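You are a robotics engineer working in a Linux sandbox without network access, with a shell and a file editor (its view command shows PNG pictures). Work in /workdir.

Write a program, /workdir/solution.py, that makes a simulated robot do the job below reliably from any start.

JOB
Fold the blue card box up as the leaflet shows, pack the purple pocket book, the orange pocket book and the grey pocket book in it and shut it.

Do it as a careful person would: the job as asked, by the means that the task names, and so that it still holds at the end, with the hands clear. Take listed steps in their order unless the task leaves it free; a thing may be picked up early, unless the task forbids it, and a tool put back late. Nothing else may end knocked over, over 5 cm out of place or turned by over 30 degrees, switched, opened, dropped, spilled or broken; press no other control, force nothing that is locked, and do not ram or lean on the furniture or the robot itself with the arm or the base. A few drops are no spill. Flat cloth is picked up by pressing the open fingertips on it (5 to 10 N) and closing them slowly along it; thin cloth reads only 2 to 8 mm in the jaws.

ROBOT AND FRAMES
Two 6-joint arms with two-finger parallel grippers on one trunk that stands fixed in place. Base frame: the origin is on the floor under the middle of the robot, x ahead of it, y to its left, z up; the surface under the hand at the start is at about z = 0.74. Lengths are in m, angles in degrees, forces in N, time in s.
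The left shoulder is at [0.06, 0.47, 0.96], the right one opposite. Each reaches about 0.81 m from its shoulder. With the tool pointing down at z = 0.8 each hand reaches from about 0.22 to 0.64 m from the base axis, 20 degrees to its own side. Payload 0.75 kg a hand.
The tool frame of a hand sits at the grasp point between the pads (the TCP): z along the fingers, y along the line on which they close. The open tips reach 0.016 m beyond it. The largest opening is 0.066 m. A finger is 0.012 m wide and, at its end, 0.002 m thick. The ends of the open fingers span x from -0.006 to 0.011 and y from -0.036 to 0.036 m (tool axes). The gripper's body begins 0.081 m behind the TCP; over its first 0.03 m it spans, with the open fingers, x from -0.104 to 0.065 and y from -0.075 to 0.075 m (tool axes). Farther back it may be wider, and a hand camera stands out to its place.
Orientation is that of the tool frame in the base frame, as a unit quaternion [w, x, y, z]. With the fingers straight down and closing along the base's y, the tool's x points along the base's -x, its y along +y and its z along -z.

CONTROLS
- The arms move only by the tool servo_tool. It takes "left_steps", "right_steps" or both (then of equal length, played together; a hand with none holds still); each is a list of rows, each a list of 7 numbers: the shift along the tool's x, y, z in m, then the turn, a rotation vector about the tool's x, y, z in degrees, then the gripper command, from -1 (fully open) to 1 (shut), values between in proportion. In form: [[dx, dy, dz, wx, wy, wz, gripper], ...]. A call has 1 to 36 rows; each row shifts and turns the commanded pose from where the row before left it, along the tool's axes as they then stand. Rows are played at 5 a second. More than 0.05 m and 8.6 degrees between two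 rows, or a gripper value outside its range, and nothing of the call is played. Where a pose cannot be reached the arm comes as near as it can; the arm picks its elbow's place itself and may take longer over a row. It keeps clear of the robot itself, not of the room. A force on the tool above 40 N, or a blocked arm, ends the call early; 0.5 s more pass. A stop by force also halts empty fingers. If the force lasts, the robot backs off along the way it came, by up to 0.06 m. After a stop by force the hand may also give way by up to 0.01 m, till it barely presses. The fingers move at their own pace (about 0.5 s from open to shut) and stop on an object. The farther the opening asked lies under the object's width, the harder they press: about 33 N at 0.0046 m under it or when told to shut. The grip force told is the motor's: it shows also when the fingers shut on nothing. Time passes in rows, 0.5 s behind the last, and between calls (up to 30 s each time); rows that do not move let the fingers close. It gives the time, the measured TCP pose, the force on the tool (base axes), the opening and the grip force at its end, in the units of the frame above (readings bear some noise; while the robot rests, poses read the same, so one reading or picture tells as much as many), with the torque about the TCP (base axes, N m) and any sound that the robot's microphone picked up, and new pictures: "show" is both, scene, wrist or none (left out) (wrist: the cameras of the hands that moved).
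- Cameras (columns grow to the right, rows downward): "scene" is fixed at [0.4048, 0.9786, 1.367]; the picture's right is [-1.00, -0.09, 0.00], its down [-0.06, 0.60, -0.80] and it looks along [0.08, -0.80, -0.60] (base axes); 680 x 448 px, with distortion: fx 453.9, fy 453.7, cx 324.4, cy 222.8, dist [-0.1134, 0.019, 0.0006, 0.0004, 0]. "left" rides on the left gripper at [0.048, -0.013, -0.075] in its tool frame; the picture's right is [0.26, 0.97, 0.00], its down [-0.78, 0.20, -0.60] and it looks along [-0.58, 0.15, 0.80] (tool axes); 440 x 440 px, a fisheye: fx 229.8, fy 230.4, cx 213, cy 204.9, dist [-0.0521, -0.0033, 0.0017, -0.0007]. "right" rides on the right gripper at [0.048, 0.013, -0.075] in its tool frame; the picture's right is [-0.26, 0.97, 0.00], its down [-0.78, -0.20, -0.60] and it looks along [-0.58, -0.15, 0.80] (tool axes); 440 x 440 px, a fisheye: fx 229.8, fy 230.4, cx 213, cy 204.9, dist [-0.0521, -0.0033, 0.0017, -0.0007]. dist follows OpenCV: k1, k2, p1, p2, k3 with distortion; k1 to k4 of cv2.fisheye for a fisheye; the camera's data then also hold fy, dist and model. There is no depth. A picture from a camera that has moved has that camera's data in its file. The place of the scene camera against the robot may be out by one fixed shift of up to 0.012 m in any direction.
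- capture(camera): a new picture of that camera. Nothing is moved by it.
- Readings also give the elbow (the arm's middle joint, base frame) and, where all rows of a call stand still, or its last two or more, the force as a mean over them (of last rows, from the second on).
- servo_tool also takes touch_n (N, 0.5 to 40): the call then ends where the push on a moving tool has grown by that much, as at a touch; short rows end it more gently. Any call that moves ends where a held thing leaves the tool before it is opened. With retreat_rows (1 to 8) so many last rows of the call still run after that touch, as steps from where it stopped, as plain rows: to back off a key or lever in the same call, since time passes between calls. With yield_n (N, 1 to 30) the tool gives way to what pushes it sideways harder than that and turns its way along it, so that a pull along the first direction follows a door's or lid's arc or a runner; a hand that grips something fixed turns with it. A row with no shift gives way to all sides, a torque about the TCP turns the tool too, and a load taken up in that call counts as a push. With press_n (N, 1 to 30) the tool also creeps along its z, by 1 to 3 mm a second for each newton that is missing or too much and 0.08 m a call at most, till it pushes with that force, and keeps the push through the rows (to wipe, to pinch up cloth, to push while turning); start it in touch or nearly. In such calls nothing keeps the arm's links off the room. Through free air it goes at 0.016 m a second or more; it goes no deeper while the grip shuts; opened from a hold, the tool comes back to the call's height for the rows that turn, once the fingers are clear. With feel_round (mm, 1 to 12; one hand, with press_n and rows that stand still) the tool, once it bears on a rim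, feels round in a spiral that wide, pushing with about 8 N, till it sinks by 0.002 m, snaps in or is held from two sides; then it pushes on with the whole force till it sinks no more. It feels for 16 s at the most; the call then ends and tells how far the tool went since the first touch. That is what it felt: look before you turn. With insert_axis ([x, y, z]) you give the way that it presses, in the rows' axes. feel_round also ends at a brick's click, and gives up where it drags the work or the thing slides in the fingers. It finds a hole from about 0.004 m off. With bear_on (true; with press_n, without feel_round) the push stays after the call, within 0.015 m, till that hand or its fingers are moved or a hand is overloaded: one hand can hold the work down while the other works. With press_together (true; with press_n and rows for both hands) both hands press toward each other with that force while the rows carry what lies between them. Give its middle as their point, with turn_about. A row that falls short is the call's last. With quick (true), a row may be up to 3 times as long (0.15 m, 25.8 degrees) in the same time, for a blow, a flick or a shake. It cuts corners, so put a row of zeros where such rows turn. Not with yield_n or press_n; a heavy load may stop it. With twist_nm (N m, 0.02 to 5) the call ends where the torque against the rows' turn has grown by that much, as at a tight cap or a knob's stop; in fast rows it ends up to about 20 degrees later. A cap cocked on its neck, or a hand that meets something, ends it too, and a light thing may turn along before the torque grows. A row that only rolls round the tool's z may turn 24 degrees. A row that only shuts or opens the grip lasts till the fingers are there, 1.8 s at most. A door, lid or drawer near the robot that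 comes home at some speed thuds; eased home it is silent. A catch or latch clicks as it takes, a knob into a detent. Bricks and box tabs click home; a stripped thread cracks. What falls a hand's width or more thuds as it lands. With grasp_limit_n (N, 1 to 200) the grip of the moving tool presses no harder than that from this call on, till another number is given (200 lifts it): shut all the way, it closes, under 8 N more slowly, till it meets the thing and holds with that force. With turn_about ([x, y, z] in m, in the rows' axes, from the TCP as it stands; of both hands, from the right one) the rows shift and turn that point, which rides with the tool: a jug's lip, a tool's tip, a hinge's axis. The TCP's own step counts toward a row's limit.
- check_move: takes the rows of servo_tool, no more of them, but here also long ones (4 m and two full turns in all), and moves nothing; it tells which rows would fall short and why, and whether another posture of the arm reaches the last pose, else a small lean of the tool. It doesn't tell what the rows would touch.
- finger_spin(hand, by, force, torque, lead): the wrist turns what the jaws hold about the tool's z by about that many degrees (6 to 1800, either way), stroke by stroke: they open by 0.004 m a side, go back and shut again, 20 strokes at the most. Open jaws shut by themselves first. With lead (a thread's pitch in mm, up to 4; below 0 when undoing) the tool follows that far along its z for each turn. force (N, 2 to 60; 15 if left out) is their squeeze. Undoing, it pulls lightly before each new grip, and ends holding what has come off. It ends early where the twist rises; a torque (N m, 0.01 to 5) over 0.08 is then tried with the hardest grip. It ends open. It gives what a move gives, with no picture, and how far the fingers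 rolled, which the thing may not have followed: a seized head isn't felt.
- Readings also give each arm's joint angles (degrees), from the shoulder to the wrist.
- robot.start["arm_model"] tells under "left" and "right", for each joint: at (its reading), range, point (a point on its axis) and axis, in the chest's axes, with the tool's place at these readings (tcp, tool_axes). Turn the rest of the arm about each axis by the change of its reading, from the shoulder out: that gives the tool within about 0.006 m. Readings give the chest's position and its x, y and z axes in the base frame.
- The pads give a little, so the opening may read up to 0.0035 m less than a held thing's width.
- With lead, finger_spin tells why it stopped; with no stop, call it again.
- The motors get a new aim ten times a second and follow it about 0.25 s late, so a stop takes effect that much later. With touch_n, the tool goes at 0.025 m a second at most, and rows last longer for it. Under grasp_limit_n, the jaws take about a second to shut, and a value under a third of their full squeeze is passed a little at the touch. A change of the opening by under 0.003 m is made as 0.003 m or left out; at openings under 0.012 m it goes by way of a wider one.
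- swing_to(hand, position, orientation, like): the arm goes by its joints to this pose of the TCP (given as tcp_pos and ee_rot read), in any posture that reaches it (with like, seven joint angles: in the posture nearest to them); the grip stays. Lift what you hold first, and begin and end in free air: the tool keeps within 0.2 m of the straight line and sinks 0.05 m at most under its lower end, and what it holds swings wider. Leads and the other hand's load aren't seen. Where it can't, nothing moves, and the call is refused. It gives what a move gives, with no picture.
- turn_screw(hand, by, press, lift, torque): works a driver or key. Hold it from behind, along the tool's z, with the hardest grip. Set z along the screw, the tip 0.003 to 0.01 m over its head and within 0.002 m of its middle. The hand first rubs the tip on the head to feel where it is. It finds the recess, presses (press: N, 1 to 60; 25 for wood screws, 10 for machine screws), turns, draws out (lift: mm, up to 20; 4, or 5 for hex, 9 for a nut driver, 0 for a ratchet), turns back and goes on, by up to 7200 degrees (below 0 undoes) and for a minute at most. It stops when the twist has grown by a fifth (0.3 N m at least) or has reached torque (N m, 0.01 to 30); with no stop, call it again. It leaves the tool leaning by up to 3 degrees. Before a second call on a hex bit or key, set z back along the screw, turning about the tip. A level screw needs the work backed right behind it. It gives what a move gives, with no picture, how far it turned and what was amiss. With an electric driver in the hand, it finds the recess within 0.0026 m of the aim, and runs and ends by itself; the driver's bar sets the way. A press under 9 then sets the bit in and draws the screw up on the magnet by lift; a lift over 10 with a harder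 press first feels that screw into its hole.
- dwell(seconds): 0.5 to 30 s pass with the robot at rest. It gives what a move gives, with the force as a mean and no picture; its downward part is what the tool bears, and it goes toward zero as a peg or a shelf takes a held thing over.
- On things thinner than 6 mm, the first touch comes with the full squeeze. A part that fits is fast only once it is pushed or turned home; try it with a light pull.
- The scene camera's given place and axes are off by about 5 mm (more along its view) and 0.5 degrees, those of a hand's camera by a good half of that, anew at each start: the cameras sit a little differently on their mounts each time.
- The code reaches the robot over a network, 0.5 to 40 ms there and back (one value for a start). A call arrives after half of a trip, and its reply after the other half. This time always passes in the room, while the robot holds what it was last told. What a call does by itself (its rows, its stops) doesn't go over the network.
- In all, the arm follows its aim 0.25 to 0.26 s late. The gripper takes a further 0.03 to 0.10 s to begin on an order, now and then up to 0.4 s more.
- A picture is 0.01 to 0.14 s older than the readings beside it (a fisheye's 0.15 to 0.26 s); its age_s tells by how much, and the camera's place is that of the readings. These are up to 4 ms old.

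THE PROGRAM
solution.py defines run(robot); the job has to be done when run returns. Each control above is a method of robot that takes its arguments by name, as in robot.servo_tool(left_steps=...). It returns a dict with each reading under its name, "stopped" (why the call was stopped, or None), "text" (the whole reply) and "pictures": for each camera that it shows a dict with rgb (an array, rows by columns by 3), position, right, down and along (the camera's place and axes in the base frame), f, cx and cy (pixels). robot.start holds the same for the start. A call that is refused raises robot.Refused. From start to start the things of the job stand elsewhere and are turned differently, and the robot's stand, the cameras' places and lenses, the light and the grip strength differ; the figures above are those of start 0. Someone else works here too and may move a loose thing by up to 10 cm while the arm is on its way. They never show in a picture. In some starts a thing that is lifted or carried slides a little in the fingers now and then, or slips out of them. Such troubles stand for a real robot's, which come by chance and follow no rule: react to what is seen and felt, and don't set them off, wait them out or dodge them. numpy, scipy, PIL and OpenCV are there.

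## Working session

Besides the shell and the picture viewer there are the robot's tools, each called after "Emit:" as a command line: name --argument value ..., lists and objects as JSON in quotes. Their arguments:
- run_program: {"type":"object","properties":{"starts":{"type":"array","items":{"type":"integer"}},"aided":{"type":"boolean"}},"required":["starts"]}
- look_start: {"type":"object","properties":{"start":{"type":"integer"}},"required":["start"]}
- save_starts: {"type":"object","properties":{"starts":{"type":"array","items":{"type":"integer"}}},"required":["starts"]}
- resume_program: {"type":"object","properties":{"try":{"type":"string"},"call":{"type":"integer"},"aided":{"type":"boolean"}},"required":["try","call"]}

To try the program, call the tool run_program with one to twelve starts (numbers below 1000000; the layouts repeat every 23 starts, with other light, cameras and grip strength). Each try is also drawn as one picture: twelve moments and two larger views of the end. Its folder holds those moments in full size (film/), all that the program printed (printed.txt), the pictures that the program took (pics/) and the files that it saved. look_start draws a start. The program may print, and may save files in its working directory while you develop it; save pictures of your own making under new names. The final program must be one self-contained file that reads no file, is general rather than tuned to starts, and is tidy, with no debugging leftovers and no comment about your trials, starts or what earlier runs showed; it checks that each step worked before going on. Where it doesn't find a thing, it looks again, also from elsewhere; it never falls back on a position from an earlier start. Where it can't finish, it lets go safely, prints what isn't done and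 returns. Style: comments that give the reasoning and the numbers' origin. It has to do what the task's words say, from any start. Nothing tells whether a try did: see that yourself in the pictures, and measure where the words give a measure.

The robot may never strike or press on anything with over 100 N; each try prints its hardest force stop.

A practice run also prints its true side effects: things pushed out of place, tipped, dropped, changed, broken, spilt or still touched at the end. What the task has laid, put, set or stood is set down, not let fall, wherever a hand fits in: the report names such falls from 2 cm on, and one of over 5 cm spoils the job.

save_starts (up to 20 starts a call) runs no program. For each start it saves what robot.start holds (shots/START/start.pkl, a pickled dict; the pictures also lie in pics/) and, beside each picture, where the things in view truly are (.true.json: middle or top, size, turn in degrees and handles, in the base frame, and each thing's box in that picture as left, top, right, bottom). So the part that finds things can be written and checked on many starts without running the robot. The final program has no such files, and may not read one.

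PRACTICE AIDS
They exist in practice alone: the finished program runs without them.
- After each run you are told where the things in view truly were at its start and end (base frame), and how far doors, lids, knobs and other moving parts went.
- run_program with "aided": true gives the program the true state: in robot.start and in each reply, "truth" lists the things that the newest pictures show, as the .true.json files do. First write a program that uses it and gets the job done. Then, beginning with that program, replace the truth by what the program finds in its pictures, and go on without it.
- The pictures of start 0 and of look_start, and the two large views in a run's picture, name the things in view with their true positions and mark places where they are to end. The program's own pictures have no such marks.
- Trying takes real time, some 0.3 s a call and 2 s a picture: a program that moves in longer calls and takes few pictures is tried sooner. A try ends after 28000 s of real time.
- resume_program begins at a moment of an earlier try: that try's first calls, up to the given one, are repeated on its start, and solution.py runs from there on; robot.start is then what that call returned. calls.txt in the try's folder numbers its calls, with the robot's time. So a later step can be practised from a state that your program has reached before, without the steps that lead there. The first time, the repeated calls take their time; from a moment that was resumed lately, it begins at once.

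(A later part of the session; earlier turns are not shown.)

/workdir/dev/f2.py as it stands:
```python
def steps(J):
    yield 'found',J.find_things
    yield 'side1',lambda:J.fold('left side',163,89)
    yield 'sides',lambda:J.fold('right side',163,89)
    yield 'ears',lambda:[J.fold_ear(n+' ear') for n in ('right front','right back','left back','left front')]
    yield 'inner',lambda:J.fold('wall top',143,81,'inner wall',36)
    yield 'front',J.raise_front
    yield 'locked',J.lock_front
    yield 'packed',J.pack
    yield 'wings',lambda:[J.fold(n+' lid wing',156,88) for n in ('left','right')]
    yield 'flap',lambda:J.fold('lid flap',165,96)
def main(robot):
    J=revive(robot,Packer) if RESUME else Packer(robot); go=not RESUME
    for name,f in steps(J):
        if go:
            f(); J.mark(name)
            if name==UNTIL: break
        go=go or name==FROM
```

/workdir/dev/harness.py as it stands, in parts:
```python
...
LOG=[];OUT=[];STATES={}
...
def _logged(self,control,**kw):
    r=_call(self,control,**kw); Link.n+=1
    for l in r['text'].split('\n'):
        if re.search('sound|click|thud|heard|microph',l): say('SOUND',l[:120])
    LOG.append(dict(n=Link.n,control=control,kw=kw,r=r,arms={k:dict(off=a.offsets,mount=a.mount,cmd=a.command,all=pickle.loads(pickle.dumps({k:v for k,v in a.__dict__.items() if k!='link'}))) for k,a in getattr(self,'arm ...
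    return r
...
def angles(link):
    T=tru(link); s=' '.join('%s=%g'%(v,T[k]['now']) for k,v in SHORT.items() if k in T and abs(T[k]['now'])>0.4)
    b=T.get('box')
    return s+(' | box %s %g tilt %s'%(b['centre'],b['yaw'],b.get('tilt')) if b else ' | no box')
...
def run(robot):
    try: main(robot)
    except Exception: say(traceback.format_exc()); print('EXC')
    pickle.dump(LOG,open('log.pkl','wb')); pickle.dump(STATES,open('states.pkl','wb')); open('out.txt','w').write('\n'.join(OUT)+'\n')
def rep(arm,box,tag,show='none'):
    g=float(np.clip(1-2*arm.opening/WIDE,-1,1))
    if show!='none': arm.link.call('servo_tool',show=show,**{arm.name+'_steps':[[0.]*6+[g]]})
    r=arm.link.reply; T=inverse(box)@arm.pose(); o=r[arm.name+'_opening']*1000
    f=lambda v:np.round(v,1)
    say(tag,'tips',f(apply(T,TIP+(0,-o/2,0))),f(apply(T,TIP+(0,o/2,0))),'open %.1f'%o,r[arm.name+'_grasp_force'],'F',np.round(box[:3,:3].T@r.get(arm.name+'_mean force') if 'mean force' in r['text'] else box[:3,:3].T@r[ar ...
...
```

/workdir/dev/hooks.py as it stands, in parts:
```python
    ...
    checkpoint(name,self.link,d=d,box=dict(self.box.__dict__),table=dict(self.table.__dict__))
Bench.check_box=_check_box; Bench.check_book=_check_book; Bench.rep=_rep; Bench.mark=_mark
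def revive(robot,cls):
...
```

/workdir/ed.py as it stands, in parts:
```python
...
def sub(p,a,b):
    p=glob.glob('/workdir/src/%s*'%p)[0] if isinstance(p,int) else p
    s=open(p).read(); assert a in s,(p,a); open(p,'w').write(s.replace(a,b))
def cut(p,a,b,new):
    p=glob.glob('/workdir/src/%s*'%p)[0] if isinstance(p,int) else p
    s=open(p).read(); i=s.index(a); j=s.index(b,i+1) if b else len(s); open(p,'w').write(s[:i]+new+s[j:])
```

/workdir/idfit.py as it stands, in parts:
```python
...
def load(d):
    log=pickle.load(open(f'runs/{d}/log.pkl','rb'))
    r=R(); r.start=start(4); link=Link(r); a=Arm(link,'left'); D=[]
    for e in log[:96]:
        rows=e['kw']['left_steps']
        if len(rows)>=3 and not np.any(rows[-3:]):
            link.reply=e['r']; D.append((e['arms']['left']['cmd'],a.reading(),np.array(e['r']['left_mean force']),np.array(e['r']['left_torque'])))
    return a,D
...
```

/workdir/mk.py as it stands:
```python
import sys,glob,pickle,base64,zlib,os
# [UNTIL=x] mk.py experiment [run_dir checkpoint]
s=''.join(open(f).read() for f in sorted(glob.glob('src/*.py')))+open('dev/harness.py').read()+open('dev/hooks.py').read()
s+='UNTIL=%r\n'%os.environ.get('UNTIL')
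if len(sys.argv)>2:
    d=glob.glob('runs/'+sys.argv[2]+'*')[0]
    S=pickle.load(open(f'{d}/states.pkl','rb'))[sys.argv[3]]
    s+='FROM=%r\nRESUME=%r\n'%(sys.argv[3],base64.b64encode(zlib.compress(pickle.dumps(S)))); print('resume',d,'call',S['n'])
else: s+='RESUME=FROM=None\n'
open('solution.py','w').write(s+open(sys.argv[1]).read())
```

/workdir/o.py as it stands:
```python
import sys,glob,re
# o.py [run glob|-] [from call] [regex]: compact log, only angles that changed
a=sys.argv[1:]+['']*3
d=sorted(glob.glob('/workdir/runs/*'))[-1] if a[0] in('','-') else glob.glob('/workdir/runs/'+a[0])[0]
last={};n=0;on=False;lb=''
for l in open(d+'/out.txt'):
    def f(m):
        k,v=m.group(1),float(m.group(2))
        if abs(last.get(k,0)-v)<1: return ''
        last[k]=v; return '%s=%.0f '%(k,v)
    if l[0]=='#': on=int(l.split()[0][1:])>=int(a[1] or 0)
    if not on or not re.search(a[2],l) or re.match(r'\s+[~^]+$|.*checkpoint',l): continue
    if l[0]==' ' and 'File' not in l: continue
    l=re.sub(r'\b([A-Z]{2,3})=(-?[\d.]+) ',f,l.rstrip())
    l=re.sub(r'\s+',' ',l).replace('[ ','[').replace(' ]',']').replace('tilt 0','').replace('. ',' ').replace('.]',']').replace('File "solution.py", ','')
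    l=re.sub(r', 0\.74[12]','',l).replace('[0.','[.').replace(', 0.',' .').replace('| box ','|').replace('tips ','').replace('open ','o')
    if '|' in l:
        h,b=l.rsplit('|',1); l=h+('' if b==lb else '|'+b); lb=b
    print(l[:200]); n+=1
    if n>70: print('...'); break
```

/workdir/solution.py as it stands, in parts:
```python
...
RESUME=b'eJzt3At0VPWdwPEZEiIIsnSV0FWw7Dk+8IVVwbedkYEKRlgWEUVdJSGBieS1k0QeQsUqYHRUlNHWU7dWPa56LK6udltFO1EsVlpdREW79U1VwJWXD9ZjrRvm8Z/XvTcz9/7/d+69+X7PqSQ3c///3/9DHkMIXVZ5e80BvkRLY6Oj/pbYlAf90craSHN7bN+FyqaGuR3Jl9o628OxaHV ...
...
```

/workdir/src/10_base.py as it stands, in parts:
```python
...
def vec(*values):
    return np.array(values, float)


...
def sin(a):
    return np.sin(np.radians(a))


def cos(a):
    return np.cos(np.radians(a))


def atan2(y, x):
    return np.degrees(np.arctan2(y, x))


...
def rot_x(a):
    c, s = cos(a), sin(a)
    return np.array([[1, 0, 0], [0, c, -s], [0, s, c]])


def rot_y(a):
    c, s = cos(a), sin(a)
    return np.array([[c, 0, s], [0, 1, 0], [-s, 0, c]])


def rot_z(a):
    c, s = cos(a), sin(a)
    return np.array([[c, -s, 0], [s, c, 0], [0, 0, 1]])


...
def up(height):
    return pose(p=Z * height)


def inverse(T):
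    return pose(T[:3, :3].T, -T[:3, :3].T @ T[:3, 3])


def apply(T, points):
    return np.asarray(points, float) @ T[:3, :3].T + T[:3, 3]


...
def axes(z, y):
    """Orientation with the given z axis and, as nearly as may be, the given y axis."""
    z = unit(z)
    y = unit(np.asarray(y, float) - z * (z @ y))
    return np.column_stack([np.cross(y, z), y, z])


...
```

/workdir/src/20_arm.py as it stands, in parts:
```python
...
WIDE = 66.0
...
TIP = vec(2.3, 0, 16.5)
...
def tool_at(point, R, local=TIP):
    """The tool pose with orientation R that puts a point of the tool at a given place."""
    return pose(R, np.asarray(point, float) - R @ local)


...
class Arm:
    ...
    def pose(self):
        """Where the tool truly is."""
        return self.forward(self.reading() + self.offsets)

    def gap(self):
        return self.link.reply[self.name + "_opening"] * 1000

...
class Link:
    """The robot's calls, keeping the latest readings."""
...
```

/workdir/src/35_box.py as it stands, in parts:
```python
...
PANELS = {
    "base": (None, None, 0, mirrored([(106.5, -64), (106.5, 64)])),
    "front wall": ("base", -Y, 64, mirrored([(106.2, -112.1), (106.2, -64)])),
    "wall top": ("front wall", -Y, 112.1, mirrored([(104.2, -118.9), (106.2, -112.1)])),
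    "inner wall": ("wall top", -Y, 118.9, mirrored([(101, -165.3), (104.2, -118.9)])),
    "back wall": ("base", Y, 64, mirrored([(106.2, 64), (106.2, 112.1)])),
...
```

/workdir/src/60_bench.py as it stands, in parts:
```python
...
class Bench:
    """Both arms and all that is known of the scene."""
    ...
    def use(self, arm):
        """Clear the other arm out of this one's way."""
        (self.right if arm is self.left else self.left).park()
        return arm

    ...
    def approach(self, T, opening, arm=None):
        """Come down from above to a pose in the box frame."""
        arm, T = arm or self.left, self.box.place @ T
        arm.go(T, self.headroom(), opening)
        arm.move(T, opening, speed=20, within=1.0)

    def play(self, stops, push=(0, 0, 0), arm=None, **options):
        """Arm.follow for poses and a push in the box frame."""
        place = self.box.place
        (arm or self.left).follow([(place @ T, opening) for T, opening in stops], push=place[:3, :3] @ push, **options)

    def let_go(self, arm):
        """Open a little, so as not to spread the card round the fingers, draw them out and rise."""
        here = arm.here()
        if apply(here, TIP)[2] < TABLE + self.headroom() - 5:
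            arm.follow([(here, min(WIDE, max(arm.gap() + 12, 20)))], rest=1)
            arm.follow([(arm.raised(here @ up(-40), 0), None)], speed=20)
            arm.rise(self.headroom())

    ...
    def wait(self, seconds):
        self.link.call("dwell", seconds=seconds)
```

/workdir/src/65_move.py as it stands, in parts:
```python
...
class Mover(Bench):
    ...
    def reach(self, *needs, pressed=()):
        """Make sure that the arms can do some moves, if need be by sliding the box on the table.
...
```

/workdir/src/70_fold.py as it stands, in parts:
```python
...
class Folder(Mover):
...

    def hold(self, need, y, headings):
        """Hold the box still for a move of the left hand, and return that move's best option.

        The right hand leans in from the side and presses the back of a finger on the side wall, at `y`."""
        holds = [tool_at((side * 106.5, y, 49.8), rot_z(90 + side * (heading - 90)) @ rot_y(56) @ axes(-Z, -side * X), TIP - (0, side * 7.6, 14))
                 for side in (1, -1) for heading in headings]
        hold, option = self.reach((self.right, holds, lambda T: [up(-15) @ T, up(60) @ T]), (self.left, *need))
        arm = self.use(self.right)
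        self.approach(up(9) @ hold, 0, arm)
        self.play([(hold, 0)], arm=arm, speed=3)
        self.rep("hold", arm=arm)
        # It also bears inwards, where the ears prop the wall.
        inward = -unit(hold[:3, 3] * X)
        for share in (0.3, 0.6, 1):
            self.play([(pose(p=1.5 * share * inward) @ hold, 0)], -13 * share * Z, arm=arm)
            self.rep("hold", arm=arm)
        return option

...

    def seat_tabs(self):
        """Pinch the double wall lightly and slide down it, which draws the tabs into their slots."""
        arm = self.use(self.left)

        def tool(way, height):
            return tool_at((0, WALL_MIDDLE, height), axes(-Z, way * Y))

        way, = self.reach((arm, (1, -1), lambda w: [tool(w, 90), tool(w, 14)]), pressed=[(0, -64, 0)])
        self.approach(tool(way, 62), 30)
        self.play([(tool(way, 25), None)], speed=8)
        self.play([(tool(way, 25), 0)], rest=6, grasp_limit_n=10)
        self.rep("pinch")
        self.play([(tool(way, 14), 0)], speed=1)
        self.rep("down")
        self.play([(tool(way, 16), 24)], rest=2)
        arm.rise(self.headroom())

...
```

```bash
cd /workdir && for r in $(grep -l " shut " runs/0[45]*/out.txt | tail -4); do d=$(basename $(dirname $r)); echo $d; done; grep -l "click" runs/*/out.txt | tr '\n' ' '; python3 o.py '048*' 0 | tail -16;  python3 o.py '049*' 0 | tail -16
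```

```text
040_start4
046_start4
047_start4
runs/050_start4/out.txt #336 Traceback (most recent call last):
 line 680, in run
 line 881, in main
AttributeError: 'Job' object has no attribute 'ridge'

#573 drag [382 675] 0.0 
#580 dragged [2.1 85.7 -8.4] [2.5 151.6 -10.1] o66.0 0.1 F [-1 -1 -1] 
#581 drag [382 675] 0.0 
#596 top 45 d=21.0 o0=39.1/61.0 O=49.9 [-5.5 -12.7 1.4] [-34 -13.6 -25.3] o39.1 0.1 F [1 3 0] 
#599 
#609 top 45 d=21.0 o0=39.3/61.0 O=49.9 [-7 -12 -2.4] [-35.8 -12.9 -29.2] o39.3 0.0 F [1 4 -1] 
#612 
#623 top 45 d=21.0 o0=38.9/61.0 O=49.9 [-7.2 -11.7 -4.4] [-35.6 -13 -30.9] o38.9 0.0 F [1 4 -2] 
#626 
#637 top 45 d=21.0 o0=39.0/61.0 O=49.9 [-7.8 -13.9 -4] [-36.4 -15.2 -30.4] o39.0 0.0 F [1 0 -1] 
#640 
#651 top 45 d=21.0 o0=38.5/61.0 O=49.9 [-8.3 -12 -2.9] [-36.5 -13.4 -29.1] o38.5 0.1 F [1 4 -1] 
#654 
#665 top 45 d=21.0 o0=39.8/61.0 O=49.9 [-8.4 -12.3 -5] [-35.3 -13.6 -30] o36.7 0.2 F [1 3 -1] 
#668 
...
```

```bash
cd /workdir && grep -n "def lift" -A42 dev/job0.py | cut -c1-220
```

```text
153:    def lift(self):
154-        arm,box=self.arm,self.box; self.see(); a=box.angles; f0=a['lid flap']
155-        def G(lam,fl,up=0,f=None):
156-            f=f or flip; a['back wall']=min(lam,90); a['lid']=lam-a['back wall']; a['lid flap']=fl
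157-            return box.frame('lid flap')@tool_at((0,255+up,1.5),axes(-Y,f*Z))
158-        path=[(l,np.interp(l,[0,5,20,85],[f0,f0+20,115,50])) for l in np.arange(0,86,5)]
159-        flip=self.choose((1,-1),lambda f:[G(0,f0,60,f)]+[G(l,fl,0,f) for l,fl in path[::2]])
160-        self.over(G(0,f0,60),24); arm.move(G(0,f0,22),24,within=1.5); arm.follow([(G(0,f0),None)],speed=8)
161-        arm.follow([(G(0,f0),0)],rest=2,grasp_limit_n=200); self.rep(box.place,'grip')
162-        for k in (1,4,7,12): arm.follow([(G(*p),None) for p in path[k:k+(3 if k<7 else 5 if k<12 else 9)]],speed=8); self.rep(box.place,'lift')
163-        self.link.call('dwell',seconds=3)
164-        arm.follow([(G(l,135-l),None) for l in range(80,44,-5)],speed=15); self.rep(box.place,'back')
165-        arm.follow([(G(45,90),24)],rest=1); arm.follow([(G(45,90,40),None)]); say(angles(self.link))
166-    @again
167-    def shut(self):
168-        arm,box=self.arm,self.box; self.see(); a=box.angles; l0=a['back wall']+a['lid']*0.7
169-        def P(lam,o,lean=0,up=0,back=0,r=25,f=None):
170-            f=f or flip; a['back wall']=min(lam,90); a['lid']=lam-a['back wall']
171-            F=inverse(box.place)@box.frame('lid'); ridge=apply(F,(0,230,0))
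172-            p=apply(F,(0,230-r,0)) if lam>90 else ridge-Z*r
173-            return box.place@tool_at(p+Z*up+Y*back,rot_x(lean)@axes(-Z,f*Y),TIP+(0,f*o/2,0))
174-        flip=self.choose((1,-1),lambda f:[P(l0,WIDE,0,50,12,f=f),P(90,WIDE,f=f),P(160,28,17,f=f),P(180,28,f=f)])
175-        self.over(P(l0,WIDE,0,0,12),WIDE,190); arm.move(P(l0,WIDE,0,0,12),WIDE); self.rep(box.place,'behind')
176-        for lo,hi in ((l0,70),(70,90),(90,105),(105,125),(125,140)):
177-            arm.follow([(P(l,WIDE),None) for l in np.linspace(lo,hi,6)],speed=8); self.rep(box.place,'push')
178-        for l,o,lean in ((148,45,10),(154,28,17),(160,28,17),(166,28,17),(172,40,-10),(178,40,-10)):
179-            arm.follow([(P(l,o,lean),o)],speed=5); self.rep(box.place,'tuck')
180-        arm.follow([(P(180,40,-10),None)],push=-12*Z); self.rep(box.place,'press'); self.link.call('dwell',seconds=5)
181-        arm.rise(70); say(angles(self.link)); arm.rise(170); say(angles(self.link))
182-    @again
183-    def ridge(self):
184-        arm,box=self.arm,self.box; self.see()
185-        def P(up,f=None):
186-            f=f or flip
187-            return tool_at(apply(box.frame('wall top'),(0,-118.9,1.5))+Z*(up+1.5), box.place[:3,:3]@axes(-Z,f*X))
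188-        flip=self.choose((1,-1),lambda f:[P(50,f),P(0,f)])
189-        self.over(P(0),WIDE,110); arm.move(P(6),WIDE,within=1.0); arm.follow([(P(0),None)],speed=2)
190-        for F in (8,16,25):
191-            arm.follow([(P(-1),None)],push=-Z*F,rest=2); self.rep(box.place,'ridge %d'%F)
192-        self.link.call('dwell',seconds=2)
193-        arm.follow([(P(5),None),(P(60),None)]); say(angles(self.link))
194-    def haul(self,goal):
195-        arm,box=self.arm,self.box; self.see(); start=box.place
```

```bash
cd /workdir && cat vw.py; ls runs/068_start2 runs/068_start2/film; cat ed.py
```

```text
# vw.py run n1 n2 ... : pictures with the true model drawn
exec(open('L.py').read()); import sys
d=glob.glob('runs/'+sys.argv[1]+'*')[0]; N=list(map(int,sys.argv[2:])); ims=[]
for c in cams(d,min(N)-1):
    if c.n in N: ims.append(cv2.resize(c.raw[:290],None,fx=1.5,fy=1.5,interpolation=cv2.INTER_CUBIC))
sheet(ims,2)
runs/068_start2:
calls.txt
film
film.png
log.pkl
out.txt
pics
printed.txt
solution.py
states.pkl

runs/068_start2/film:
00_788s.png
01_788s.png
02_788s.png
03_829s.png
04_829s.png
05_829s.png
06_829s.png
07_829s.png
08_829s.png
09_871s.png
10_871s.png
11_871s.png
import glob
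def sub(p,a,b):
    p=glob.glob('/workdir/src/%s*'%p)[0] if isinstance(p,int) else p
    s=open(p).read(); assert a in s,(p,a); open(p,'w').write(s.replace(a,b))
def cut(p,a,b,new):
    p=glob.glob('/workdir/src/%s*'%p)[0] if isinstance(p,int) else p
    s=open(p).read(); i=s.index(a); j=s.index(b,i+1) if b else len(s); open(p,'w').write(s[:i]+new+s[j:])
```

View /workdir/runs/068_start2/film/05_829s.png

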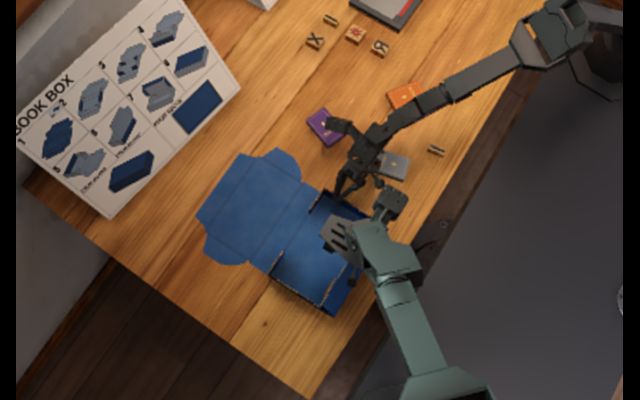

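```bash
cd /workdir && cat > /tmp/e.py <<'EOF'
from ed import *
cut(70,'    def hold(self','    def seat_tabs','''    def near_side(self):
        """The sign of x on the side of the box that is turned to the right arm."""
        return np.sign(apply(inverse(self.box.place), self.right.shoulder)[0])

    def hold(self, need, y, headings, force):
        """Hold the box still for a move of the left hand, and return that move's best option.

        The right hand leans in from the side and presses the back of a finger on the side wall, at `y`."""
        side = self.near_side()
        holds = [tool_at((side * 106.5, y, 49.8), rot_z(90 + side * (heading - 90)) @ rot_y(56) @ axes(-Z, -side * X), TIP - (0, side * 7.6, 14))
                 for heading in headings]
        hold, option = self.reach((self.right, holds, lambda T: [up(-15) @ T, up(60) @ T]), (self.left, *need))
        arm = self.use(self.right)
        self.approach(up(9) @ hold, 0, arm)
        self.play([(hold, 0)], arm=arm, speed=3)
        # It also bears inwards, where the ears prop the wall.
        for share in (0.3, 0.6, 1):
            self.play([(pose(p=-1.5 * share * side * X) @ hold, 0)], -force * share * Z, arm=arm)
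        self.rep("hold", arm=arm)
        return option

    def roll(self):
        """Push the front wall upright with one finger, wrap its top over the ears with the other, and pinch it flat."""
        arm, start = self.left, self.box.angles["front wall"]
        # The wall pushes back with about 5 N, which would turn the box if it were far from the holding hand.
        x = 40 * self.near_side()

        def tool(way, outer, lean, opening):
            return tool_at((x, *outer), rot_x(lean) @ axes(-Z, way * Y), TIP - Y * way * opening / 2), opening

        def pushing(way, wall, off=0):
            return tool(way, (-65.5 - 48 * cos(wall) - off, 48 * sin(wall) - 9), 0, WIDE)

        def wrapping(way, bend):
            inner = vec(-57.2 + 35 * sin(bend) - 1.5 * cos(bend), 49.6 + 35 * cos(bend) + 1.5 * sin(bend))
            outer = vec(-65, min(39, inner[1]))
            return tool(way, outer, atan2(*(inner - outer)[::-1]), np.linalg.norm(inner - outer))

        way = self.hold(((1, -1), lambda w: [up(80) @ pushing(w, start, 7)[0], pushing(w, start, 7)[0], wrapping(w, 65)[0], wrapping(w, 170)[0]]),
                        15, (-30, -10, 15, 35, 55), 17)
        self.approach(up(55) @ pushing(way, start, 7)[0], WIDE)
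        self.play([pushing(way, start, 7)], speed=10)
        for share, walls in enumerate(np.linspace(start, 90, 9).reshape(3, 3), 1):
            self.play([pushing(way, wall) for wall in walls], 1.5 * share * Y, speed=4, grasp_limit_n=200)
        self.rep("push")
        press = 4.5 * Y - 2 * Z
        self.play([tool(way, (-65.5, 39), 33, WIDE)], press, turn_speed=3)
        self.rep("lean")
        # The jaws are quicker than the arm, so they follow it a row later.
        self.play([(tool(way, (-65.5, 39), 33, opening)[0], min(WIDE, opening + 3.5)) for opening in np.linspace(WIDE, 46, 7)], press)
        self.rep("over")
        for bends in np.arange(65, 166, 5).reshape(3, 7):
            self.play([wrapping(way, bend) for bend in bends], press, speed=4)
            self.rep("wrap")
        self.play([(tool(way, (-65.5, 17), 0, 12)[0], 0)], rest=3)
        self.rep("shut")
        # The tabs wedge on the base; rocking the hand lifts the inner wall over it.
        for lean in (6, 10, 14):
            if arm.gap() > 11.5:
                self.play([(tool(way, (-65.5, 21), lean, arm.gap())[0], 0)], turn_speed=2)
                self.rep("rock")
                self.play([(tool(way, (-65.5, 21), 0, 10)[0], 0)], turn_speed=2, rest=2)
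                self.rep("back")
        self.wait(3)
        rolled = 6 < arm.gap() < 11.5
        if rolled:
            self.box.angles.update({name: 90 for name in PANELS if name.endswith(("side", "front ear", "front wall"))})
            self.box.angles.update({"wall top": 72, "inner wall": 106})
        self.let_go(arm)
        return rolled

''')
sub('dev/harness.py',"LOG.append(dict(n=Link.n,","LOG.append(dict(bench=BENCH[0].state() if BENCH else None,n=Link.n,")
sub('dev/harness.py',"LOG=[];","BENCH=[];LOG=[];")
sub('dev/hooks.py',"Bench.check_box=","""def _state(self):
    return pickle.loads(pickle.dumps(dict(d={k:v for k,v in self.__dict__.items() if k not in ('link','left','right','box','table')},box=self.box and dict(self.box.__dict__))))
Bench.state=_state
Bench.check_box=""")
sub('dev/f2.py',"; go=not RESUME","; go=not RESUME; BENCH.append(J)")
sub('mk.py',"    S=pickle.load(open(f'{d}/states.pkl','rb'))[sys.argv[3]]\n","""    if sys.argv[3].isdigit():
        e=[e for e in pickle.load(open(f'{d}/log.pkl','rb')) if e['n']==int(sys.argv[3])][0]
        S=dict(n=e['n'],arms={k:v['all'] for k,v in e['arms'].items()},extra=dict(**e['bench'],table=pickle.load(open(f'{d}/table.pkl','rb')))); sys.argv[3]=sys.argv[4]
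    else: S=pickle.load(open(f'{d}/states.pkl','rb'))[sys.argv[3]]
""")
sub('dev/harness.py',"    pickle.dump(LOG,","    if BENCH and BENCH[0].table: pickle.dump(dict(BENCH[0].table.__dict__),open('table.pkl','wb'))\n    pickle.dump(LOG,")
EOF
python3 /tmp/e.py 2>&1 || PYTHONPATH=. python3 /tmp/e.py; UNTIL=locked python3 mk.py dev/f2.py 065 front
```

```text
resume runs/065_start2 call 424
```

Emit:
resume_program --try "065_start2" --call 424 --aided true

```text
start 2: the program ran to its end; ended at 874 s after 51 calls; force stops 0; side effects: none; picture: runs/069_start2/film.png
truly, at the start (base frame, m): blue card box middle [0.442, 0.254, 0.741], turned -82.0 degrees; purple pocket book middle [0.52, 0.003, 0.748], turned 72.0 degrees; blue card box inside top [0.443, 0.254, 0.743], turned -82.0 degrees; orange pocket book middle [0.408, -0.166, 0.748], turned 148.0 degrees; grey pocket book middle [0.356, 0.0, 0.748], turned -76.0 degrees; letter i block middle [0.285, -0.087, 0.752], turned -82.0 degrees; blue card box right front ear middle [0.371, 0.112, 0.741], turned to -0.0 degrees (shut 90.0, open 0.0); blue card box right side middle [0.46, 0.125, 0.741], turned to 0.0 degrees (shut 90.0, open 0.0); blue card box wall top middle [0.327, 0.238, 0.741], turned to -0.0 degrees (shut 90.0, open 0.0); blue card box front wall middle [0.354, 0.242, 0.741], turned to -0.0 degrees (shut 90.0, open 0.0); blue card box inner wall middle [0.301, 0.234, 0.741], turned to -0.0 degrees (shut 90.0, open 0.0); blue card box left front ear middle [0.335, 0.371, 0.741], turned to -0.0 degrees (shut 90.0, open 0.0); letter r block middle [0.523, -0.24, 0.752], turned -90.0 degrees; blue card box right back ear middle [0.547, 0.137, 0.741], turned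 to 0.0 degrees (shut 90.0, open 0.0); blue card box left side middle [0.424, 0.384, 0.741], turned to 0.0 degrees (shut 90.0, open 0.0); blue card box back wall middle [0.529, 0.266, 0.741], turned to -0.0 degrees (shut 90.0, open 0.0)
truly, at the end (base frame, m): blue card box middle [0.395, 0.242, 0.742], turned -90.0 degrees; purple pocket book middle [0.52, 0.003, 0.748], turned 72.0 degrees; blue card box inside top [0.397, 0.242, 0.743], turned -90.0 degrees; orange pocket book middle [0.408, -0.166, 0.748], turned 148.0 degrees; grey pocket book middle [0.356, 0.0, 0.748], turned -76.0 degrees; blue card box inner wall middle [0.329, 0.243, 0.79], turned to 33.4 degrees (shut 90.0, open 0.0); blue card box wall top middle [0.304, 0.243, 0.782], turned to 80.0 degrees (shut 90.0, open 0.0); blue card box front wall middle [0.316, 0.243, 0.761], turned to 52.1 degrees (shut 90.0, open 0.0); blue card box right back ear middle [0.457, 0.162, 0.766], turned to 87.8 degrees (shut 90.0, open 0.0); blue card box right side middle [0.395, 0.135, 0.766], turned to 88.2 degrees (shut 90.0, open 0.0); blue card box left back ear middle [0.456, 0.321, 0.765], turned to 89.2 degrees (shut 90.0, open 0.0); blue card box left side middle [0.395, 0.349, 0.766], turned to 91.1 degrees (shut 90.0, open 0.0); blue card box back wall middle [0.483, 0.242, 0.742], turned to 0.0 degrees (shut 90.0, open 0.0); blue card box lid middle [0.566, 0.242, 0.742], turned to -0.0 degrees (shut 90.0, open 0.0); blue card box right lid wing middle [0.569, 0.123, 0.742], turned to 0.3 degrees (shut 90.0, open 0.0); blue card box left lid wing middle [0.569, 0.362, 0.742], turned to 0.4 degrees (shut 90.0, open 0.0)
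truly, parts that move: blue card box right front ear turns from 90 (shut) to 0 (open) degrees: -0 at the start, -0 to 90 on the way, 86.2 at the end; blue card box right side turns from 90 (shut) to 0 (open) degrees: 0 at the start, 0 to 91.6 on the way, 88.2 at the end; blue card box wall top turns from 90 (shut) to 0 (open) degrees: -0 at the start, -0 to 99.2 on the way, 80 at the end; blue card box front wall turns from 90 (shut) to 0 (open) degrees: -0 at the start, -0 to 90.5 on the way, 52.1 at the end; blue card box inner wall turns from 90 (shut) to 0 (open) degrees: -0 at the start, -0 to 62.3 on the way, 33.4 at the end; blue card box left front ear turns from 90 (shut) to 0 (open) degrees: -0 at the start, -0 to 90 on the way, 88.2 at the end; blue card box right back ear turns from 90 (shut) to 0 (open) degrees: 0 at the start, 0 to 87.8 on the way, 87.8 at the end; blue card box left side turns from 90 (shut) to 0 (open) degrees: 0 at the start, 0 to 91.1 on the way, 91.1 at the end
EXC
```

```bash
cd /workdir && python3 o.py
```

```text
#424 slide [394.2 239.7] -89
#436 see 0.99 145 err [-0.1 2.3] 0.5 rs+3 lbe+2 wt+9 iw-6 LS=91 RS=89 LFE=88 RFE=86 LBE=89 RBE=88 FW=49 WT=77 IW=6 |[.393 .242] -89 
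#447 hold [90.2 19.1 48.2] [90.2 19.1 48.2] o0.0 23.6 F [3 -2 18] RS=91 RFE=88 
#454 push [40.5 -65.4 38.5] [41.1 0.6 38.6] o66.0 0.0 F [-4 -8 2] LFE=90 RFE=90 FW=90 |[.394 .242] -89 
#455 lean [40.7 -67.6 37.4] [40.1 -11.8 72.7] o66.0 0.1 F [6 1 -4] FW=86 
#456 over [39.1 -67.6 37.2] [39 -25.6 64.4] o50.0 0.5 F [0 -1 2] FW=85 |[.395 .242] -90 
#457 wrap [38.8 -64.9 38.3] [39.1 -21.3 47.7] o44.6 0.7 F [-4 -5 2] FW=89 WT=89 
#458 wrap [39.7 -63.6 31.8] [39.6 -27.2 31.8] o36.4 3.2 F [-3 -3 13] FW=90 WT=99 IW=22 |[.396 .242] -90 
#459 wrap [42.1 -63.2 21.7] [42.2 -42.8 21.9] o20.4 11.1 F [-3 -5 19] IW=57 
#460 shut [42.1 -64 21.6] [42.1 -44.6 21.9] o19.4 26.6 F [5 7 0] FW=89 WT=98 IW=59 
#461 rock [42 -64.2 21.5] [42.1 -45.9 23.4] o18.4 23.2 F [6 7 -7] IW=61 
#462 back [41.8 -64.6 23.5] [42 -46.2 23.7] o18.4 23.4 F [-2 0 3] 
#463 rock [41.7 -64.3 23.3] [41.7 -47.3 26.2] o17.2 19.9 F [5 5 -3] WT=97 |[.395 .242] -90 
#464 back [41.6 -64.4 25.6] [41.8 -47.1 25.8] o17.4 20.3 F [-4 -2 10] 
#465 rock [41.7 -64.1 25.5] [41.8 -48.6 29.4] o16.0 30.0 F [1 2 4] IW=62 
#466 back [41.8 -64.4 26.7] [42 -47.9 27] o16.6 29.9 F [-4 -3 12] 
#475 see 0.99 203 err [-0.5 2] 0.4 rs+3 lbe+2 wt+6 iw-33 RS=88 FW=52 WT=80 IW=33 
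#475 Traceback (most recent call last):
 line 1663, in run
 line 1733, in main
 line 1594, in lock_front
<run_path>.Failed: the front wall is not rolled
```

```bash
cd /workdir && for d in 041 042 043 044 045 050; do echo == $d; python3 o.py "$d*" | cut -c1-150 | sed -E 's/\[-?[0-9.]+ (-?[0-9.]+ -?[0-9.]+)\] \[[^]]*\] o/[\1] o/' | head -16; done; grep -n "OUTLINE =" -A8 src/40_blank.py | cut -c1-200
```

```text
== 041
#176 dragged [-35.3 2.7] o65.7 0.1 F [-5 -7 10] LS=88 RS=86 LFE=82 RFE=84 LBE=81 RBE=82 |[.421 .206] -78 
#177 drag [426.95 210.08] -79.04545556391125 |[.421 .207] -78 
#190 top 45 d=1.5 O=45.7 [1 28.4] o37.6 0.0 F [10 -6 16] |[.423 .206] -79 
#193 |[.422 .207] -79 
#201 top 45 d=1.5 O=45.7 [1.6 34.1] o44.2 9.5 F [10 -8 22] WT=6 IW=42 |[.425 .206] -78 
#205 WT=-1 IW=20 |[.425 .21] -78 
#212 top 45 d=1.5 O=42.6 [1.5 31.7] o40.9 9.7 F [10 -9 21] WT=5 IW=62 |[.427 .21] -77 
#216 IW=32 |[.428 .212] -77 
#223 the left arm was stopped in row 16 (left hand): the force on the tool passed its limit at 40 N (the readings are from after the stop); the comman
#238 top 42 d=1.5 O=33.4 [-1.2 22.9] o31.0 0.1 F [10 -9 23] IW=82 |[.44 .21] -77 
#242 IW=43 |[.443 .21] -77 
#254 kink [-1.3 -0] o28.8 5.5 F [6 -4 22] WT=7 IW=74 RW=1 |[.442 .21] -77 
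#255 top 20 d=19.5 O=20.8 [-1.2 9.9] o24.4 8.4 F [8 -8 25] WT=18 IW=100 
#259 WT=6 IW=65 |[.443 .21] -77 
== 042
#175 dragged [-36.7 2.7] o66.0 0.3 F [-5 -8 12] LS=88 RS=86 LFE=82 RFE=84 LBE=81 RBE=82 |[.427 .206] -79 
#176 drag [432 210] -79.0 |[.427 .207] -79 
#189 -2.4 22 12 o58.9 f10 z0.6/-2.1 w0 i0 | o58.9 f9 z0.6/-2.1 w0 i0 | o58.9 f10 z0.7/0.6 w2 i2 | o58.8 f10 z0.9/2.4 w3 i3 | o58.7 f10 z0.6/5.7 w5 i5 
#205 -2.4 22 12 o59.5 f10 z1.1/-1.6 w0 i0 | o59.5 f10 z1.1/-1.6 w0 i0 | o59.5 f10 z1.0/0.5 w2 i2 | o59.4 f10 z1.4/3.0 w3 i3 | o59.2 f10 z1.2/6.1 w5 i5
#213 Traceback (most recent call last):
 line 680, in run
 line 847, in main
 line 281, in follow
<run_path>.Stopped: the left arm was stopped in row 4 (left hand): the force on the tool passed its limit at 45 N (the readings are from after the sto

== 043
#175 dragged [-37.1 2.7] o66.0 0.3 F [-5 -8 12] LS=88 RS=86 LFE=82 RFE=84 LBE=81 RBE=82 |[.428 .205] -79 
#176 drag [432 210] -79.0 |[.429 .205] -79 
#188 -1.5 22 12 o59.2 f10 z0.6/-1.0 w0 i0 | o59.2 f10 z0.6/-1.0 w0 i0 | o59.2 f10 z0.7/0.4 w1 i1 | o58.9 f10 z1.0/4.8 w4 i4 | o58.7 f10 z0.9/9.7 w7 i6
#199 -0.5 22 12 o59.2 f10 z1.1/0.4 w1 i0 | o59.2 f10 z1.1/0.4 w1 i0 | o59.1 f10 z1.0/0.8 w1 i1 | o58.9 f9 z1.2/5.2 w4 i3 | o58.7 f10 z1.3/10.0 w6 i6
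#211 -2.4 10 6 o58.7 f7 z1.1/-1.4 w1 i1 | o58.7 f6 z1.1/-1.4 w1 i1 | o58.5 f6 z1.2/1.1 w3 i2 | o58.3 f5 z1.5/5.2 w5 i4 | o58.0 f5 z1.5/10.3 w8 i7
#222 -1.5 10 6 o58.9 f7 z1.2/-0.3 w0 i0 | o58.9 f8 z1.2/-0.3 w0 i0 | o58.9 f7 z1.2/1.2 w1 i1 | o58.8 f6 z1.5/5.6 w4 i3 | o58.5 f6 z1.3/10.1 w6 i6
#234 -2.4 10 3 o57.4 f8 z1.2/-1.2 w0 i0 | o52.9 f11 z1.2/-1.0 w1 i0 | o52.9 f3 z1.4/1.1 w2 i1 | o52.8 f4 z1.2/4.6 w4 i3 | o52.6 f2 z1.3/9.5 w7 i6
#246 -1.5 10 3 o57.3 f12 z1.2/-0.2 w0 i0 | o57.1 f3 z1.2/-0.2 w0 i0 | o57.1 f3 z1.2/1.1 w1 i1 | o56.9 f2 z1.5/5.1 w4 i3 | o56.7 f2 z1.4/10.1 w7 i6
#257 -2.4 6 2 o57.8 f4 z1.3/-1.2 w0 i0 | o57.8 f4 z1.3/-1.2 w0 i0 | o57.8 f3 z1.3/1.0 w2 i1 | o57.6 f4 z1.4/5.2 w4 i4 | o57.4 f2 z1.4/10.2 w7 i6
#272 -2.4 10 4 o58.3 f4 z1.1/-1.4 w0 i0 | o58.3 f4 z1.1/-1.4 w0 i0 | o58.3 f4 z1.2/1.1 w2 i2 | o58.2 f4 z1.4/5.2 w4 i4 | o57.9 f2 z1.5/10.5 w8 i7 | o5
== 044
#179 top 45 d=9.3 o0=61.9/62.5 O=57.6 [1.7 36.4] o50.4 0.0 F [9 -6 16] LS=88 RS=86 LFE=82 RFE=84 LBE=81 RBE=82 WT=1 IW=1 |[.396 .2
#182 |[.396 .211] -79 
#189 top 45 d=9.3 o0=60.7/62.4 O=57.3 [1.6 41.6] o55.5 7.8 F [9 -7 21] WT=42 IW=15 |[.397 .21] -79 
#193 WT=19 IW=-1 |[.397 .211] -79 
#202 top 45 d=11.5 o0=59.5/62.0 O=53.4 [1.4 35.6] o46.5 3.3 F [6 -3 11] WT=47 IW=14 |[.415 .215] -78 
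#203 the left arm was stopped in row 8 (left hand): the force on the tool passed its limit at 40 N (the readings are from after the stop); the command
#218 top 45 d=14.3 o0=57.8/61.8 O=49.3 [0.9 33.8] o43.0 4.0 F [9 -5 16] WT=49 IW=33 |[.433 .211] -78 
#222 WT=25 IW=15 |[.438 .212] -78 
#229 top 45 d=19.8 o0=46.6/61.6 O=37.6 [-0.4 23.7] o30.3 0.1 F [10 -6 15] WT=79 IW=31 |[.444 .212] -77 
#230 closed g=135 end=12.5 [0.4 11.1] o11.7 1.4 F [9 -7 18] WT=104 IW=30 |[.446 .212] -77 
#234 WT=61 IW=16 |[.449 .21] -77 
#243 top 35 d=36.0 o0=42.9/50.0 O=28.1 [0.3 25.6] o40.9 0.0 F [10 -7 18] WT=91 IW=21 |[.448 .211] -77 
#244 closed g=135 end=25.7 [0.6 17.1] o25.6 0.0 F [10 -8 19] WT=114 IW=26 |[.449 .21] -78 
#248 WT=66 IW=16 |[.454 .211] -77 
== 045
#259 top 45 d=5.0 o0=54.1/56.0 O=52.6 [-1 37.5] o49.6 6.5 F [10 -7 21] LS=86 RS=86 LFE=83 RFE=84 LBE=80 RBE=82 FW=50 WT=87 IW=16 
#263 LFE=82 FW=23 WT=67 |[.455 .211] -77 
#274 top 45 d=5.0 o0=48.0/51.8 O=46.9 [-1.2 31.8] o41.3 5.8 F [11 -8 23] LS=84 RS=85 LFE=86 RFE=86 FW=70 |[.456 .21] -77 
#275 closed g=95 end=34.5 [2.2 31.7] o40.0 13.6 F [10 -6 26] WT=72 |[.46 .21] -76 
#279 LFE=82 RFE=84 FW=39 WT=67 |[.459 .211] -77 
== 050
#344 pinch [-66 23.4] o8.5 15.9 F [0 0 2] LS=90 RS=92 LBE=80 RBE=82 FW=90 WT=71 IW=110 RW=1 |[.469 .207] -77 
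#345 down [-65.9 23.3] o8.5 16.3 F [-1 -1 5] 
#345 [90.0, 70.7, 109.4]
#346 down [-65.7 23.3] o8.5 16.0 F [-3 -2 9] 
#346 [90.0, 70.8, 109.3]
#347 down [-65.5 23] o8.5 16.2 F [-2 -1 12] WT=72 IW=108 |[.469 .207] -76 
#347 [89.9, 72.5, 107.6]
#348 down [-65.5 22.8] o8.5 16.4 F [-3 -2 13] WT=75 IW=106 
#348 [89.8, 74.6, 105.6]
#349 SOUND heard: click, click
#349 down [-64.9 22.1] o8.7 16.4 F [-4 -3 17] WT=80 IW=100 |[.47 .207] -76 
#349 [89.7, 80.2, 100.2]
#350 o[-72.6 18] o23.7 0.1 F [4 4 -3] IW=99 
#357 ridge 8 [-57.3 51.7] o65.8 0.0 F [-1 0 9] 
#358 ridge 16 [-57.1 51] o65.8 0.0 F [3 3 15] WT=88 IW=91 
#359 ridge 25 [-57.2 50.7] o65.8 0.0 F [3 3 24] WT=90 IW=89 
6:HALF_OUTLINE = [(0, -165.3), (42, -165.3), (43, -168.2), (75, -168.2), (76, -165.3), (101, -165.3),
7-                (104.2, -119), (106.2, -112), (106.2, -64), (109.8, -64), (109.8, -120.7),
8-                (143.5, -120.7), (153, -100), (153, -61), (154.8, -61), (154.8, 61), (152.8, 61),
9-                (152.8, 95.3), (143.2, 116), (110, 116), (110, 64), (106.2, 64), (106.2, 112),
10-                (102.2, 112), (102.2, 117.5), (115, 122.4), (126.7, 134.7), (137.2, 151.8),
11-                (142, 164.5), (142, 207.8), (102.2, 222.8), (102.2, 230), (96.3, 230), (86.3, 269.1),
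12-                (0, 269.1)]
13:OUTLINE = np.array(HALF_OUTLINE + [(-x, y) for x, y in HALF_OUTLINE[-2:0:-1]], float)
14-SLOTS = [np.array([(x, -60), (x, -55.3), (x + 36, -55.3), (x + 36, -60)]) for x in (41, -77)]
15-
16-
17-def edge_samples(polygon, spacing=3.0):
18-    """Points along the longer edges of an anticlockwise polygon, with their outward normals."""
19-    points, normals = [], []
20-    for a, b in zip(polygon, np.roll(polygon, -1, 0)):
21-        length = np.linalg.norm(b - a)
```

```bash
cd /workdir && cat > /tmp/e.py <<'EOF'
from ed import *
sub(70,'''            inner = vec(-57.2 + 35 * sin(bend) - 1.5 * cos(bend), 49.6 + 35 * cos(bend) + 1.5 * sin(bend))
''','''            far = np.interp(bend, (110, 150), (39, 47))
            inner = vec(-57.2 + far * sin(bend) - 1.5 * cos(bend), 49 + far * cos(bend) + 1.5 * sin(bend))
''')
sub(70,'np.linspace(WIDE, 46, 7)','np.linspace(WIDE, 50, 6)')
cut(70,'        for bends in np.arange(65, 166','        self.wait(3)\n        rolled','''        for share, bends in enumerate(np.linspace(65, 158, 20).reshape(4, 5)):
            self.play([wrapping(way, bend) for bend in bends], press - 3 * share * Z, speed=5)
            self.rep("wrap")
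        self.play([tool(way, (-65.5, 4.5), 0, 27)], press - 9 * Z, rest=1)
        self.rep("low")
        self.play([(tool(way, (-65.5, 5), 0, 26)[0], 24)], rest=1)
        self.rep("ease")
        for height in (6, 8, 10, 12):
            self.play([(tool(way, (-65.5, height), 0, max(9, arm.gap() - 5))[0], 0)], rest=2)
            self.rep("shut")
''')
EOF
PYTHONPATH=. python3 /tmp/e.py; UNTIL=locked python3 mk.py dev/f2.py 065 front
```

```text
resume runs/065_start2 call 424
```

Emit:
resume_program --try "065_start2" --call 424 --aided true

```text
start 2: the program ran to its end; ended at 867 s after 51 calls; force stops 1, the hardest at 40 N; side effects: none; picture: runs/070_start2/film.png
truly, at the start (base frame, m): blue card box middle [0.442, 0.254, 0.741], turned -82.0 degrees; purple pocket book middle [0.52, 0.003, 0.748], turned 72.0 degrees; blue card box inside top [0.443, 0.254, 0.743], turned -82.0 degrees; orange pocket book middle [0.408, -0.166, 0.748], turned 148.0 degrees; grey pocket book middle [0.356, 0.0, 0.748], turned -76.0 degrees; letter i block middle [0.285, -0.087, 0.752], turned -82.0 degrees; blue card box right front ear middle [0.371, 0.112, 0.741], turned to -0.0 degrees (shut 90.0, open 0.0); blue card box right side middle [0.46, 0.125, 0.741], turned to 0.0 degrees (shut 90.0, open 0.0); blue card box wall top middle [0.327, 0.238, 0.741], turned to -0.0 degrees (shut 90.0, open 0.0); blue card box front wall middle [0.354, 0.242, 0.741], turned to -0.0 degrees (shut 90.0, open 0.0); blue card box inner wall middle [0.301, 0.234, 0.741], turned to -0.0 degrees (shut 90.0, open 0.0); blue card box left front ear middle [0.335, 0.371, 0.741], turned to -0.0 degrees (shut 90.0, open 0.0); letter r block middle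 [0.523, -0.24, 0.752], turned -90.0 degrees; blue card box right back ear middle [0.547, 0.137, 0.741], turned to 0.0 degrees (shut 90.0, open 0.0); blue card box left side middle [0.424, 0.384, 0.741], turned to 0.0 degrees (shut 90.0, open 0.0); blue card box back wall middle [0.529, 0.266, 0.741], turned to -0.0 degrees (shut 90.0, open 0.0)
truly, at the end (base frame, m): blue card box middle [0.395, 0.242, 0.742], turned -91.0 degrees; purple pocket book middle [0.52, 0.003, 0.748], turned 72.0 degrees; blue card box inside top [0.396, 0.242, 0.743], turned -91.0 degrees; orange pocket book middle [0.408, -0.166, 0.748], turned 148.0 degrees; grey pocket book middle [0.356, 0.0, 0.748], turned -76.0 degrees; blue card box wall top middle [0.334, 0.243, 0.79], turned to 83.5 degrees (shut 90.0, open 0.0); blue card box right front ear middle [0.333, 0.165, 0.766], turned to 89.8 degrees (shut 90.0, open 0.0); blue card box inner wall middle [0.337, 0.243, 0.767], turned to 95.6 degrees (shut 90.0, open 0.0); blue card box front wall middle [0.33, 0.243, 0.766], turned to 89.4 degrees (shut 90.0, open 0.0); blue card box right side middle [0.393, 0.135, 0.766], turned to 88.8 degrees (shut 90.0, open 0.0); blue card box right back ear middle [0.455, 0.161, 0.766], turned to 87.8 degrees (shut 90.0, open 0.0); blue card box left front ear middle [0.335, 0.32, 0.765], turned to 89.6 degrees (shut 90.0, open 0.0); blue card box left side middle [0.396, 0.348, 0.766], turned to 91.0 degrees (shut 90.0, open 0.0); blue card box back wall middle [0.483, 0.241, 0.742], turned to 0.1 degrees (shut 90.0, open 0.0); blue card box left back ear middle [0.457, 0.32, 0.765], turned to 89.2 degrees (shut 90.0, open 0.0); blue card box right lid wing middle [0.567, 0.12, 0.742],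 turned to 0.8 degrees (shut 90.0, open 0.0)
truly, parts that move: blue card box right front ear turns from 90 (shut) to 0 (open) degrees: -0 at the start, -0 to 90 on the way, 89.8 at the end; blue card box right side turns from 90 (shut) to 0 (open) degrees: 0 at the start, 0 to 91.6 on the way, 88.8 at the end; blue card box wall top turns from 90 (shut) to 0 (open) degrees: -0 at the start, -0 to 99.1 on the way, 83.5 at the end; blue card box front wall turns from 90 (shut) to 0 (open) degrees: -0 at the start, -0 to 90.5 on the way, 89.4 at the end; blue card box inner wall turns from 90 (shut) to 0 (open) degrees: -0 at the start, -0 to 107.9 on the way, 95.6 at the end; blue card box left front ear turns from 90 (shut) to 0 (open) degrees: -0 at the start, -0 to 90 on the way, 89.6 at the end; blue card box right back ear turns from 90 (shut) to 0 (open) degrees: 0 at the start, 0 to 87.8 on the way, 87.8 at the end; blue card box left side turns from 90 (shut) to 0 (open) degrees: 0 at the start, 0 to 91.1 on the way, 91 at the end
EXC
```

```bash
cd /workdir && python3 o.py - 450
```

```text
#457 push [42.1 -65.2 38.3] [43.4 0.8 38.8] o66.0 0.1 F [-5 -9 2] LS=91 RS=90 LFE=90 RFE=90 LBE=89 RBE=88 FW=90 WT=77 IW=6 |[.393 .241] -90 
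#458 lean [41.8 -68.6 37.1] [41.2 -12.6 72] o66.0 0.0 F [5 1 -6] FW=84 
#459 over [40 -68.5 36.9] [39.9 -23.2 65.9] o53.8 1.1 F [2 -2 3] |[.394 .242] -90 
#460 wrap [40.5 -63.7 38.1] [40.7 -17.3 53] o48.8 0.9 F [-5 -6 1] FW=90 WT=82 |[.395 .242] -90 
#461 wrap [41.3 -63.6 36.6] [41.5 -17.8 37.1] o45.8 1.1 F [-5 -7 5] WT=97 IW=11 
#462 wrap [40.7 -63.9 19.3] [40.8 -23.3 19.6] o40.6 0.7 F [1 -1 6] WT=99 IW=34 
#463 wrap [40.9 -63.9 5.8] [41 -35.9 6] o28.0 4.3 F [1 -0 12] IW=57 
#464 low [41 -63.6 4.7] [41 -35.6 4.9] o28.0 8.0 F [-0 -3 13] 
#465 ease [41 -63.8 4.9] [40.9 -37 5.1] o26.8 14.2 F [4 4 -2] WT=98 IW=60 
#466 shut [40.8 -63.7 5.2] [40.6 -41.9 5.4] o21.8 26.2 F [5 6 -6] FW=89 WT=86 IW=78 
#467 shut [39.9 -63.9 5.6] [39.8 -46.3 5.7] o17.6 19.7 F [5 7 -9] WT=77 IW=93 |[.396 .242 .743] -91 tilt 1
#468 shut [39.9 -62.7 7.2] [40 -54.3 7.3] o8.4 25.0 F [5 6 -9] RS=92 FW=90 WT=72 IW=108 |[.396 .242 .745] -91 tilt 2
#469 shut [39.1 -63.6 8.1] [39.2 -55.2 8.1] o8.4 24.3 F [7 8 -11] WT=73 IW=107 |[.395 .243 .747] -91 tilt 3
#471 SOUND heard: click, click
#475 Traceback (most recent call last):
 line 1662, in run
 line 1732, in main
 line 1594, in lock_front
 line 1104, in see
 line 982, in use
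 line 413, in park
 line 409, in go
 line 389, in travel
 line 326, in follow
<run_path>.Stopped: the right arm was stopped in row 3 (right hand): the force on the tool passed its limit at 40 N (the readings are from after the stop); the commanded pose is now the measured one
```

```bash
cd /workdir && cat L.py | head -30; python3 - <<'EOF'
import pickle
L=pickle.load(open('runs/070_start2/log.pkl','rb'))
for e in L[-4:]:
    r=e['r']; print(e['n'],list(e['kw']),r['left_tcp_pos'],r['right_tcp_pos'],r['left_contact_force'],r['right_contact_force'],r['left_ee_rot'],r['right_ee_rot'])
EOF
```

```text
import glob
exec(''.join(open(f).read() for f in sorted(glob.glob('/workdir/src/*.py')))+open('/workdir/dev/harness.py').read())
import json
def last(): return sorted(glob.glob('/workdir/runs/*'))[-1]
def truth0(i):
    T={}
    for c in ['scene','left','right']:
        for t in json.load(open(f'/workdir/shots/{i}/pics/000_{c}.true.json'))['things']: T[t['name'].replace('blue card box','').strip() or 'box']=t
    return T
def start(i): return pickle.load(open(f'/workdir/shots/{i}/start.pkl','rb'))
class R: pass
def cams(d,lo=0):
    "all hand pictures of a run, placed as the program had them"
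    i=int(d.split('start')[-1]); LOG=pickle.load(open(d+'/log.pkl','rb')); out=[]
    link=R(); link.reply={}
    for e in LOG:
        link.reply={**link.reply,**e['r']}
        for name in ('left','right'):
            if name in e['r'].get('pictures',{}) and e['n']>lo and e['control']=='servo_tool':
                arm=Arm.__new__(Arm); arm.__dict__.update(e['arms'][name]['all']); arm.link=link
                link.call=lambda *a,**k:e['r']; c=arm.look(); c.n=e['n']; c.name=name; c.truth=tru(link); out.append(c)
    return out
def sheet(ims,cols,f='v/a.png',scale=1):
    h=max(i.shape[0] for i in ims); w=max(i.shape[1] for i in ims); rows=(len(ims)+cols-1)//cols
    S=np.zeros((h*rows,w*cols,3),np.uint8)
    for n,i in enumerate(ims): S[n//cols*h:n//cols*h+i.shape[0],n%cols*w:n%cols*w+i.shape[1]]=np.clip(i,0,255)
    cv2.imwrite(f,cv2.resize(S[...,::-1],None,fx=scale,fy=scale,interpolation=cv2.INTER_AREA))
472 ['left_steps'] [0.3341, 0.1945, 0.8075] [0.4194, 0.1315, 0.7975] [0.0, -0.3, -4.4] [-2.7, -3.5, 19.7] [-0.001, 0.727, 0.686, 0.017] [0.03, 0.075, 0.879, 0.469]
473 ['left_steps'] [0.3345, 0.1954, 0.8553] [0.4194, 0.1315, 0.7975] [-0.1, -0.8, -5.1] [-2.4, -2.8, 20.2] [-0.002, 0.725, 0.688, 0.019] [0.03, 0.075, 0.879, 0.469]
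474 ['right_steps'] [0.339, 0.1961, 0.8619] [0.4243, 0.1234, 0.91] [-0.2, 4.4, 1.4] [6.1, 3.9, -12.3] [0.007, 0.721, 0.693, 0.018] [0.026, 0.07, 0.893, 0.445]
475 ['right_steps'] [0.3376, 0.1948, 0.8617] [0.4237, 0.1062, 0.8896] [-1.8, 0.6, -0.5] [-3.8, -3.5, -0.1] [0.006, 0.723, 0.691, 0.018] [0.008, 0.066, 0.907, 0.415]
```

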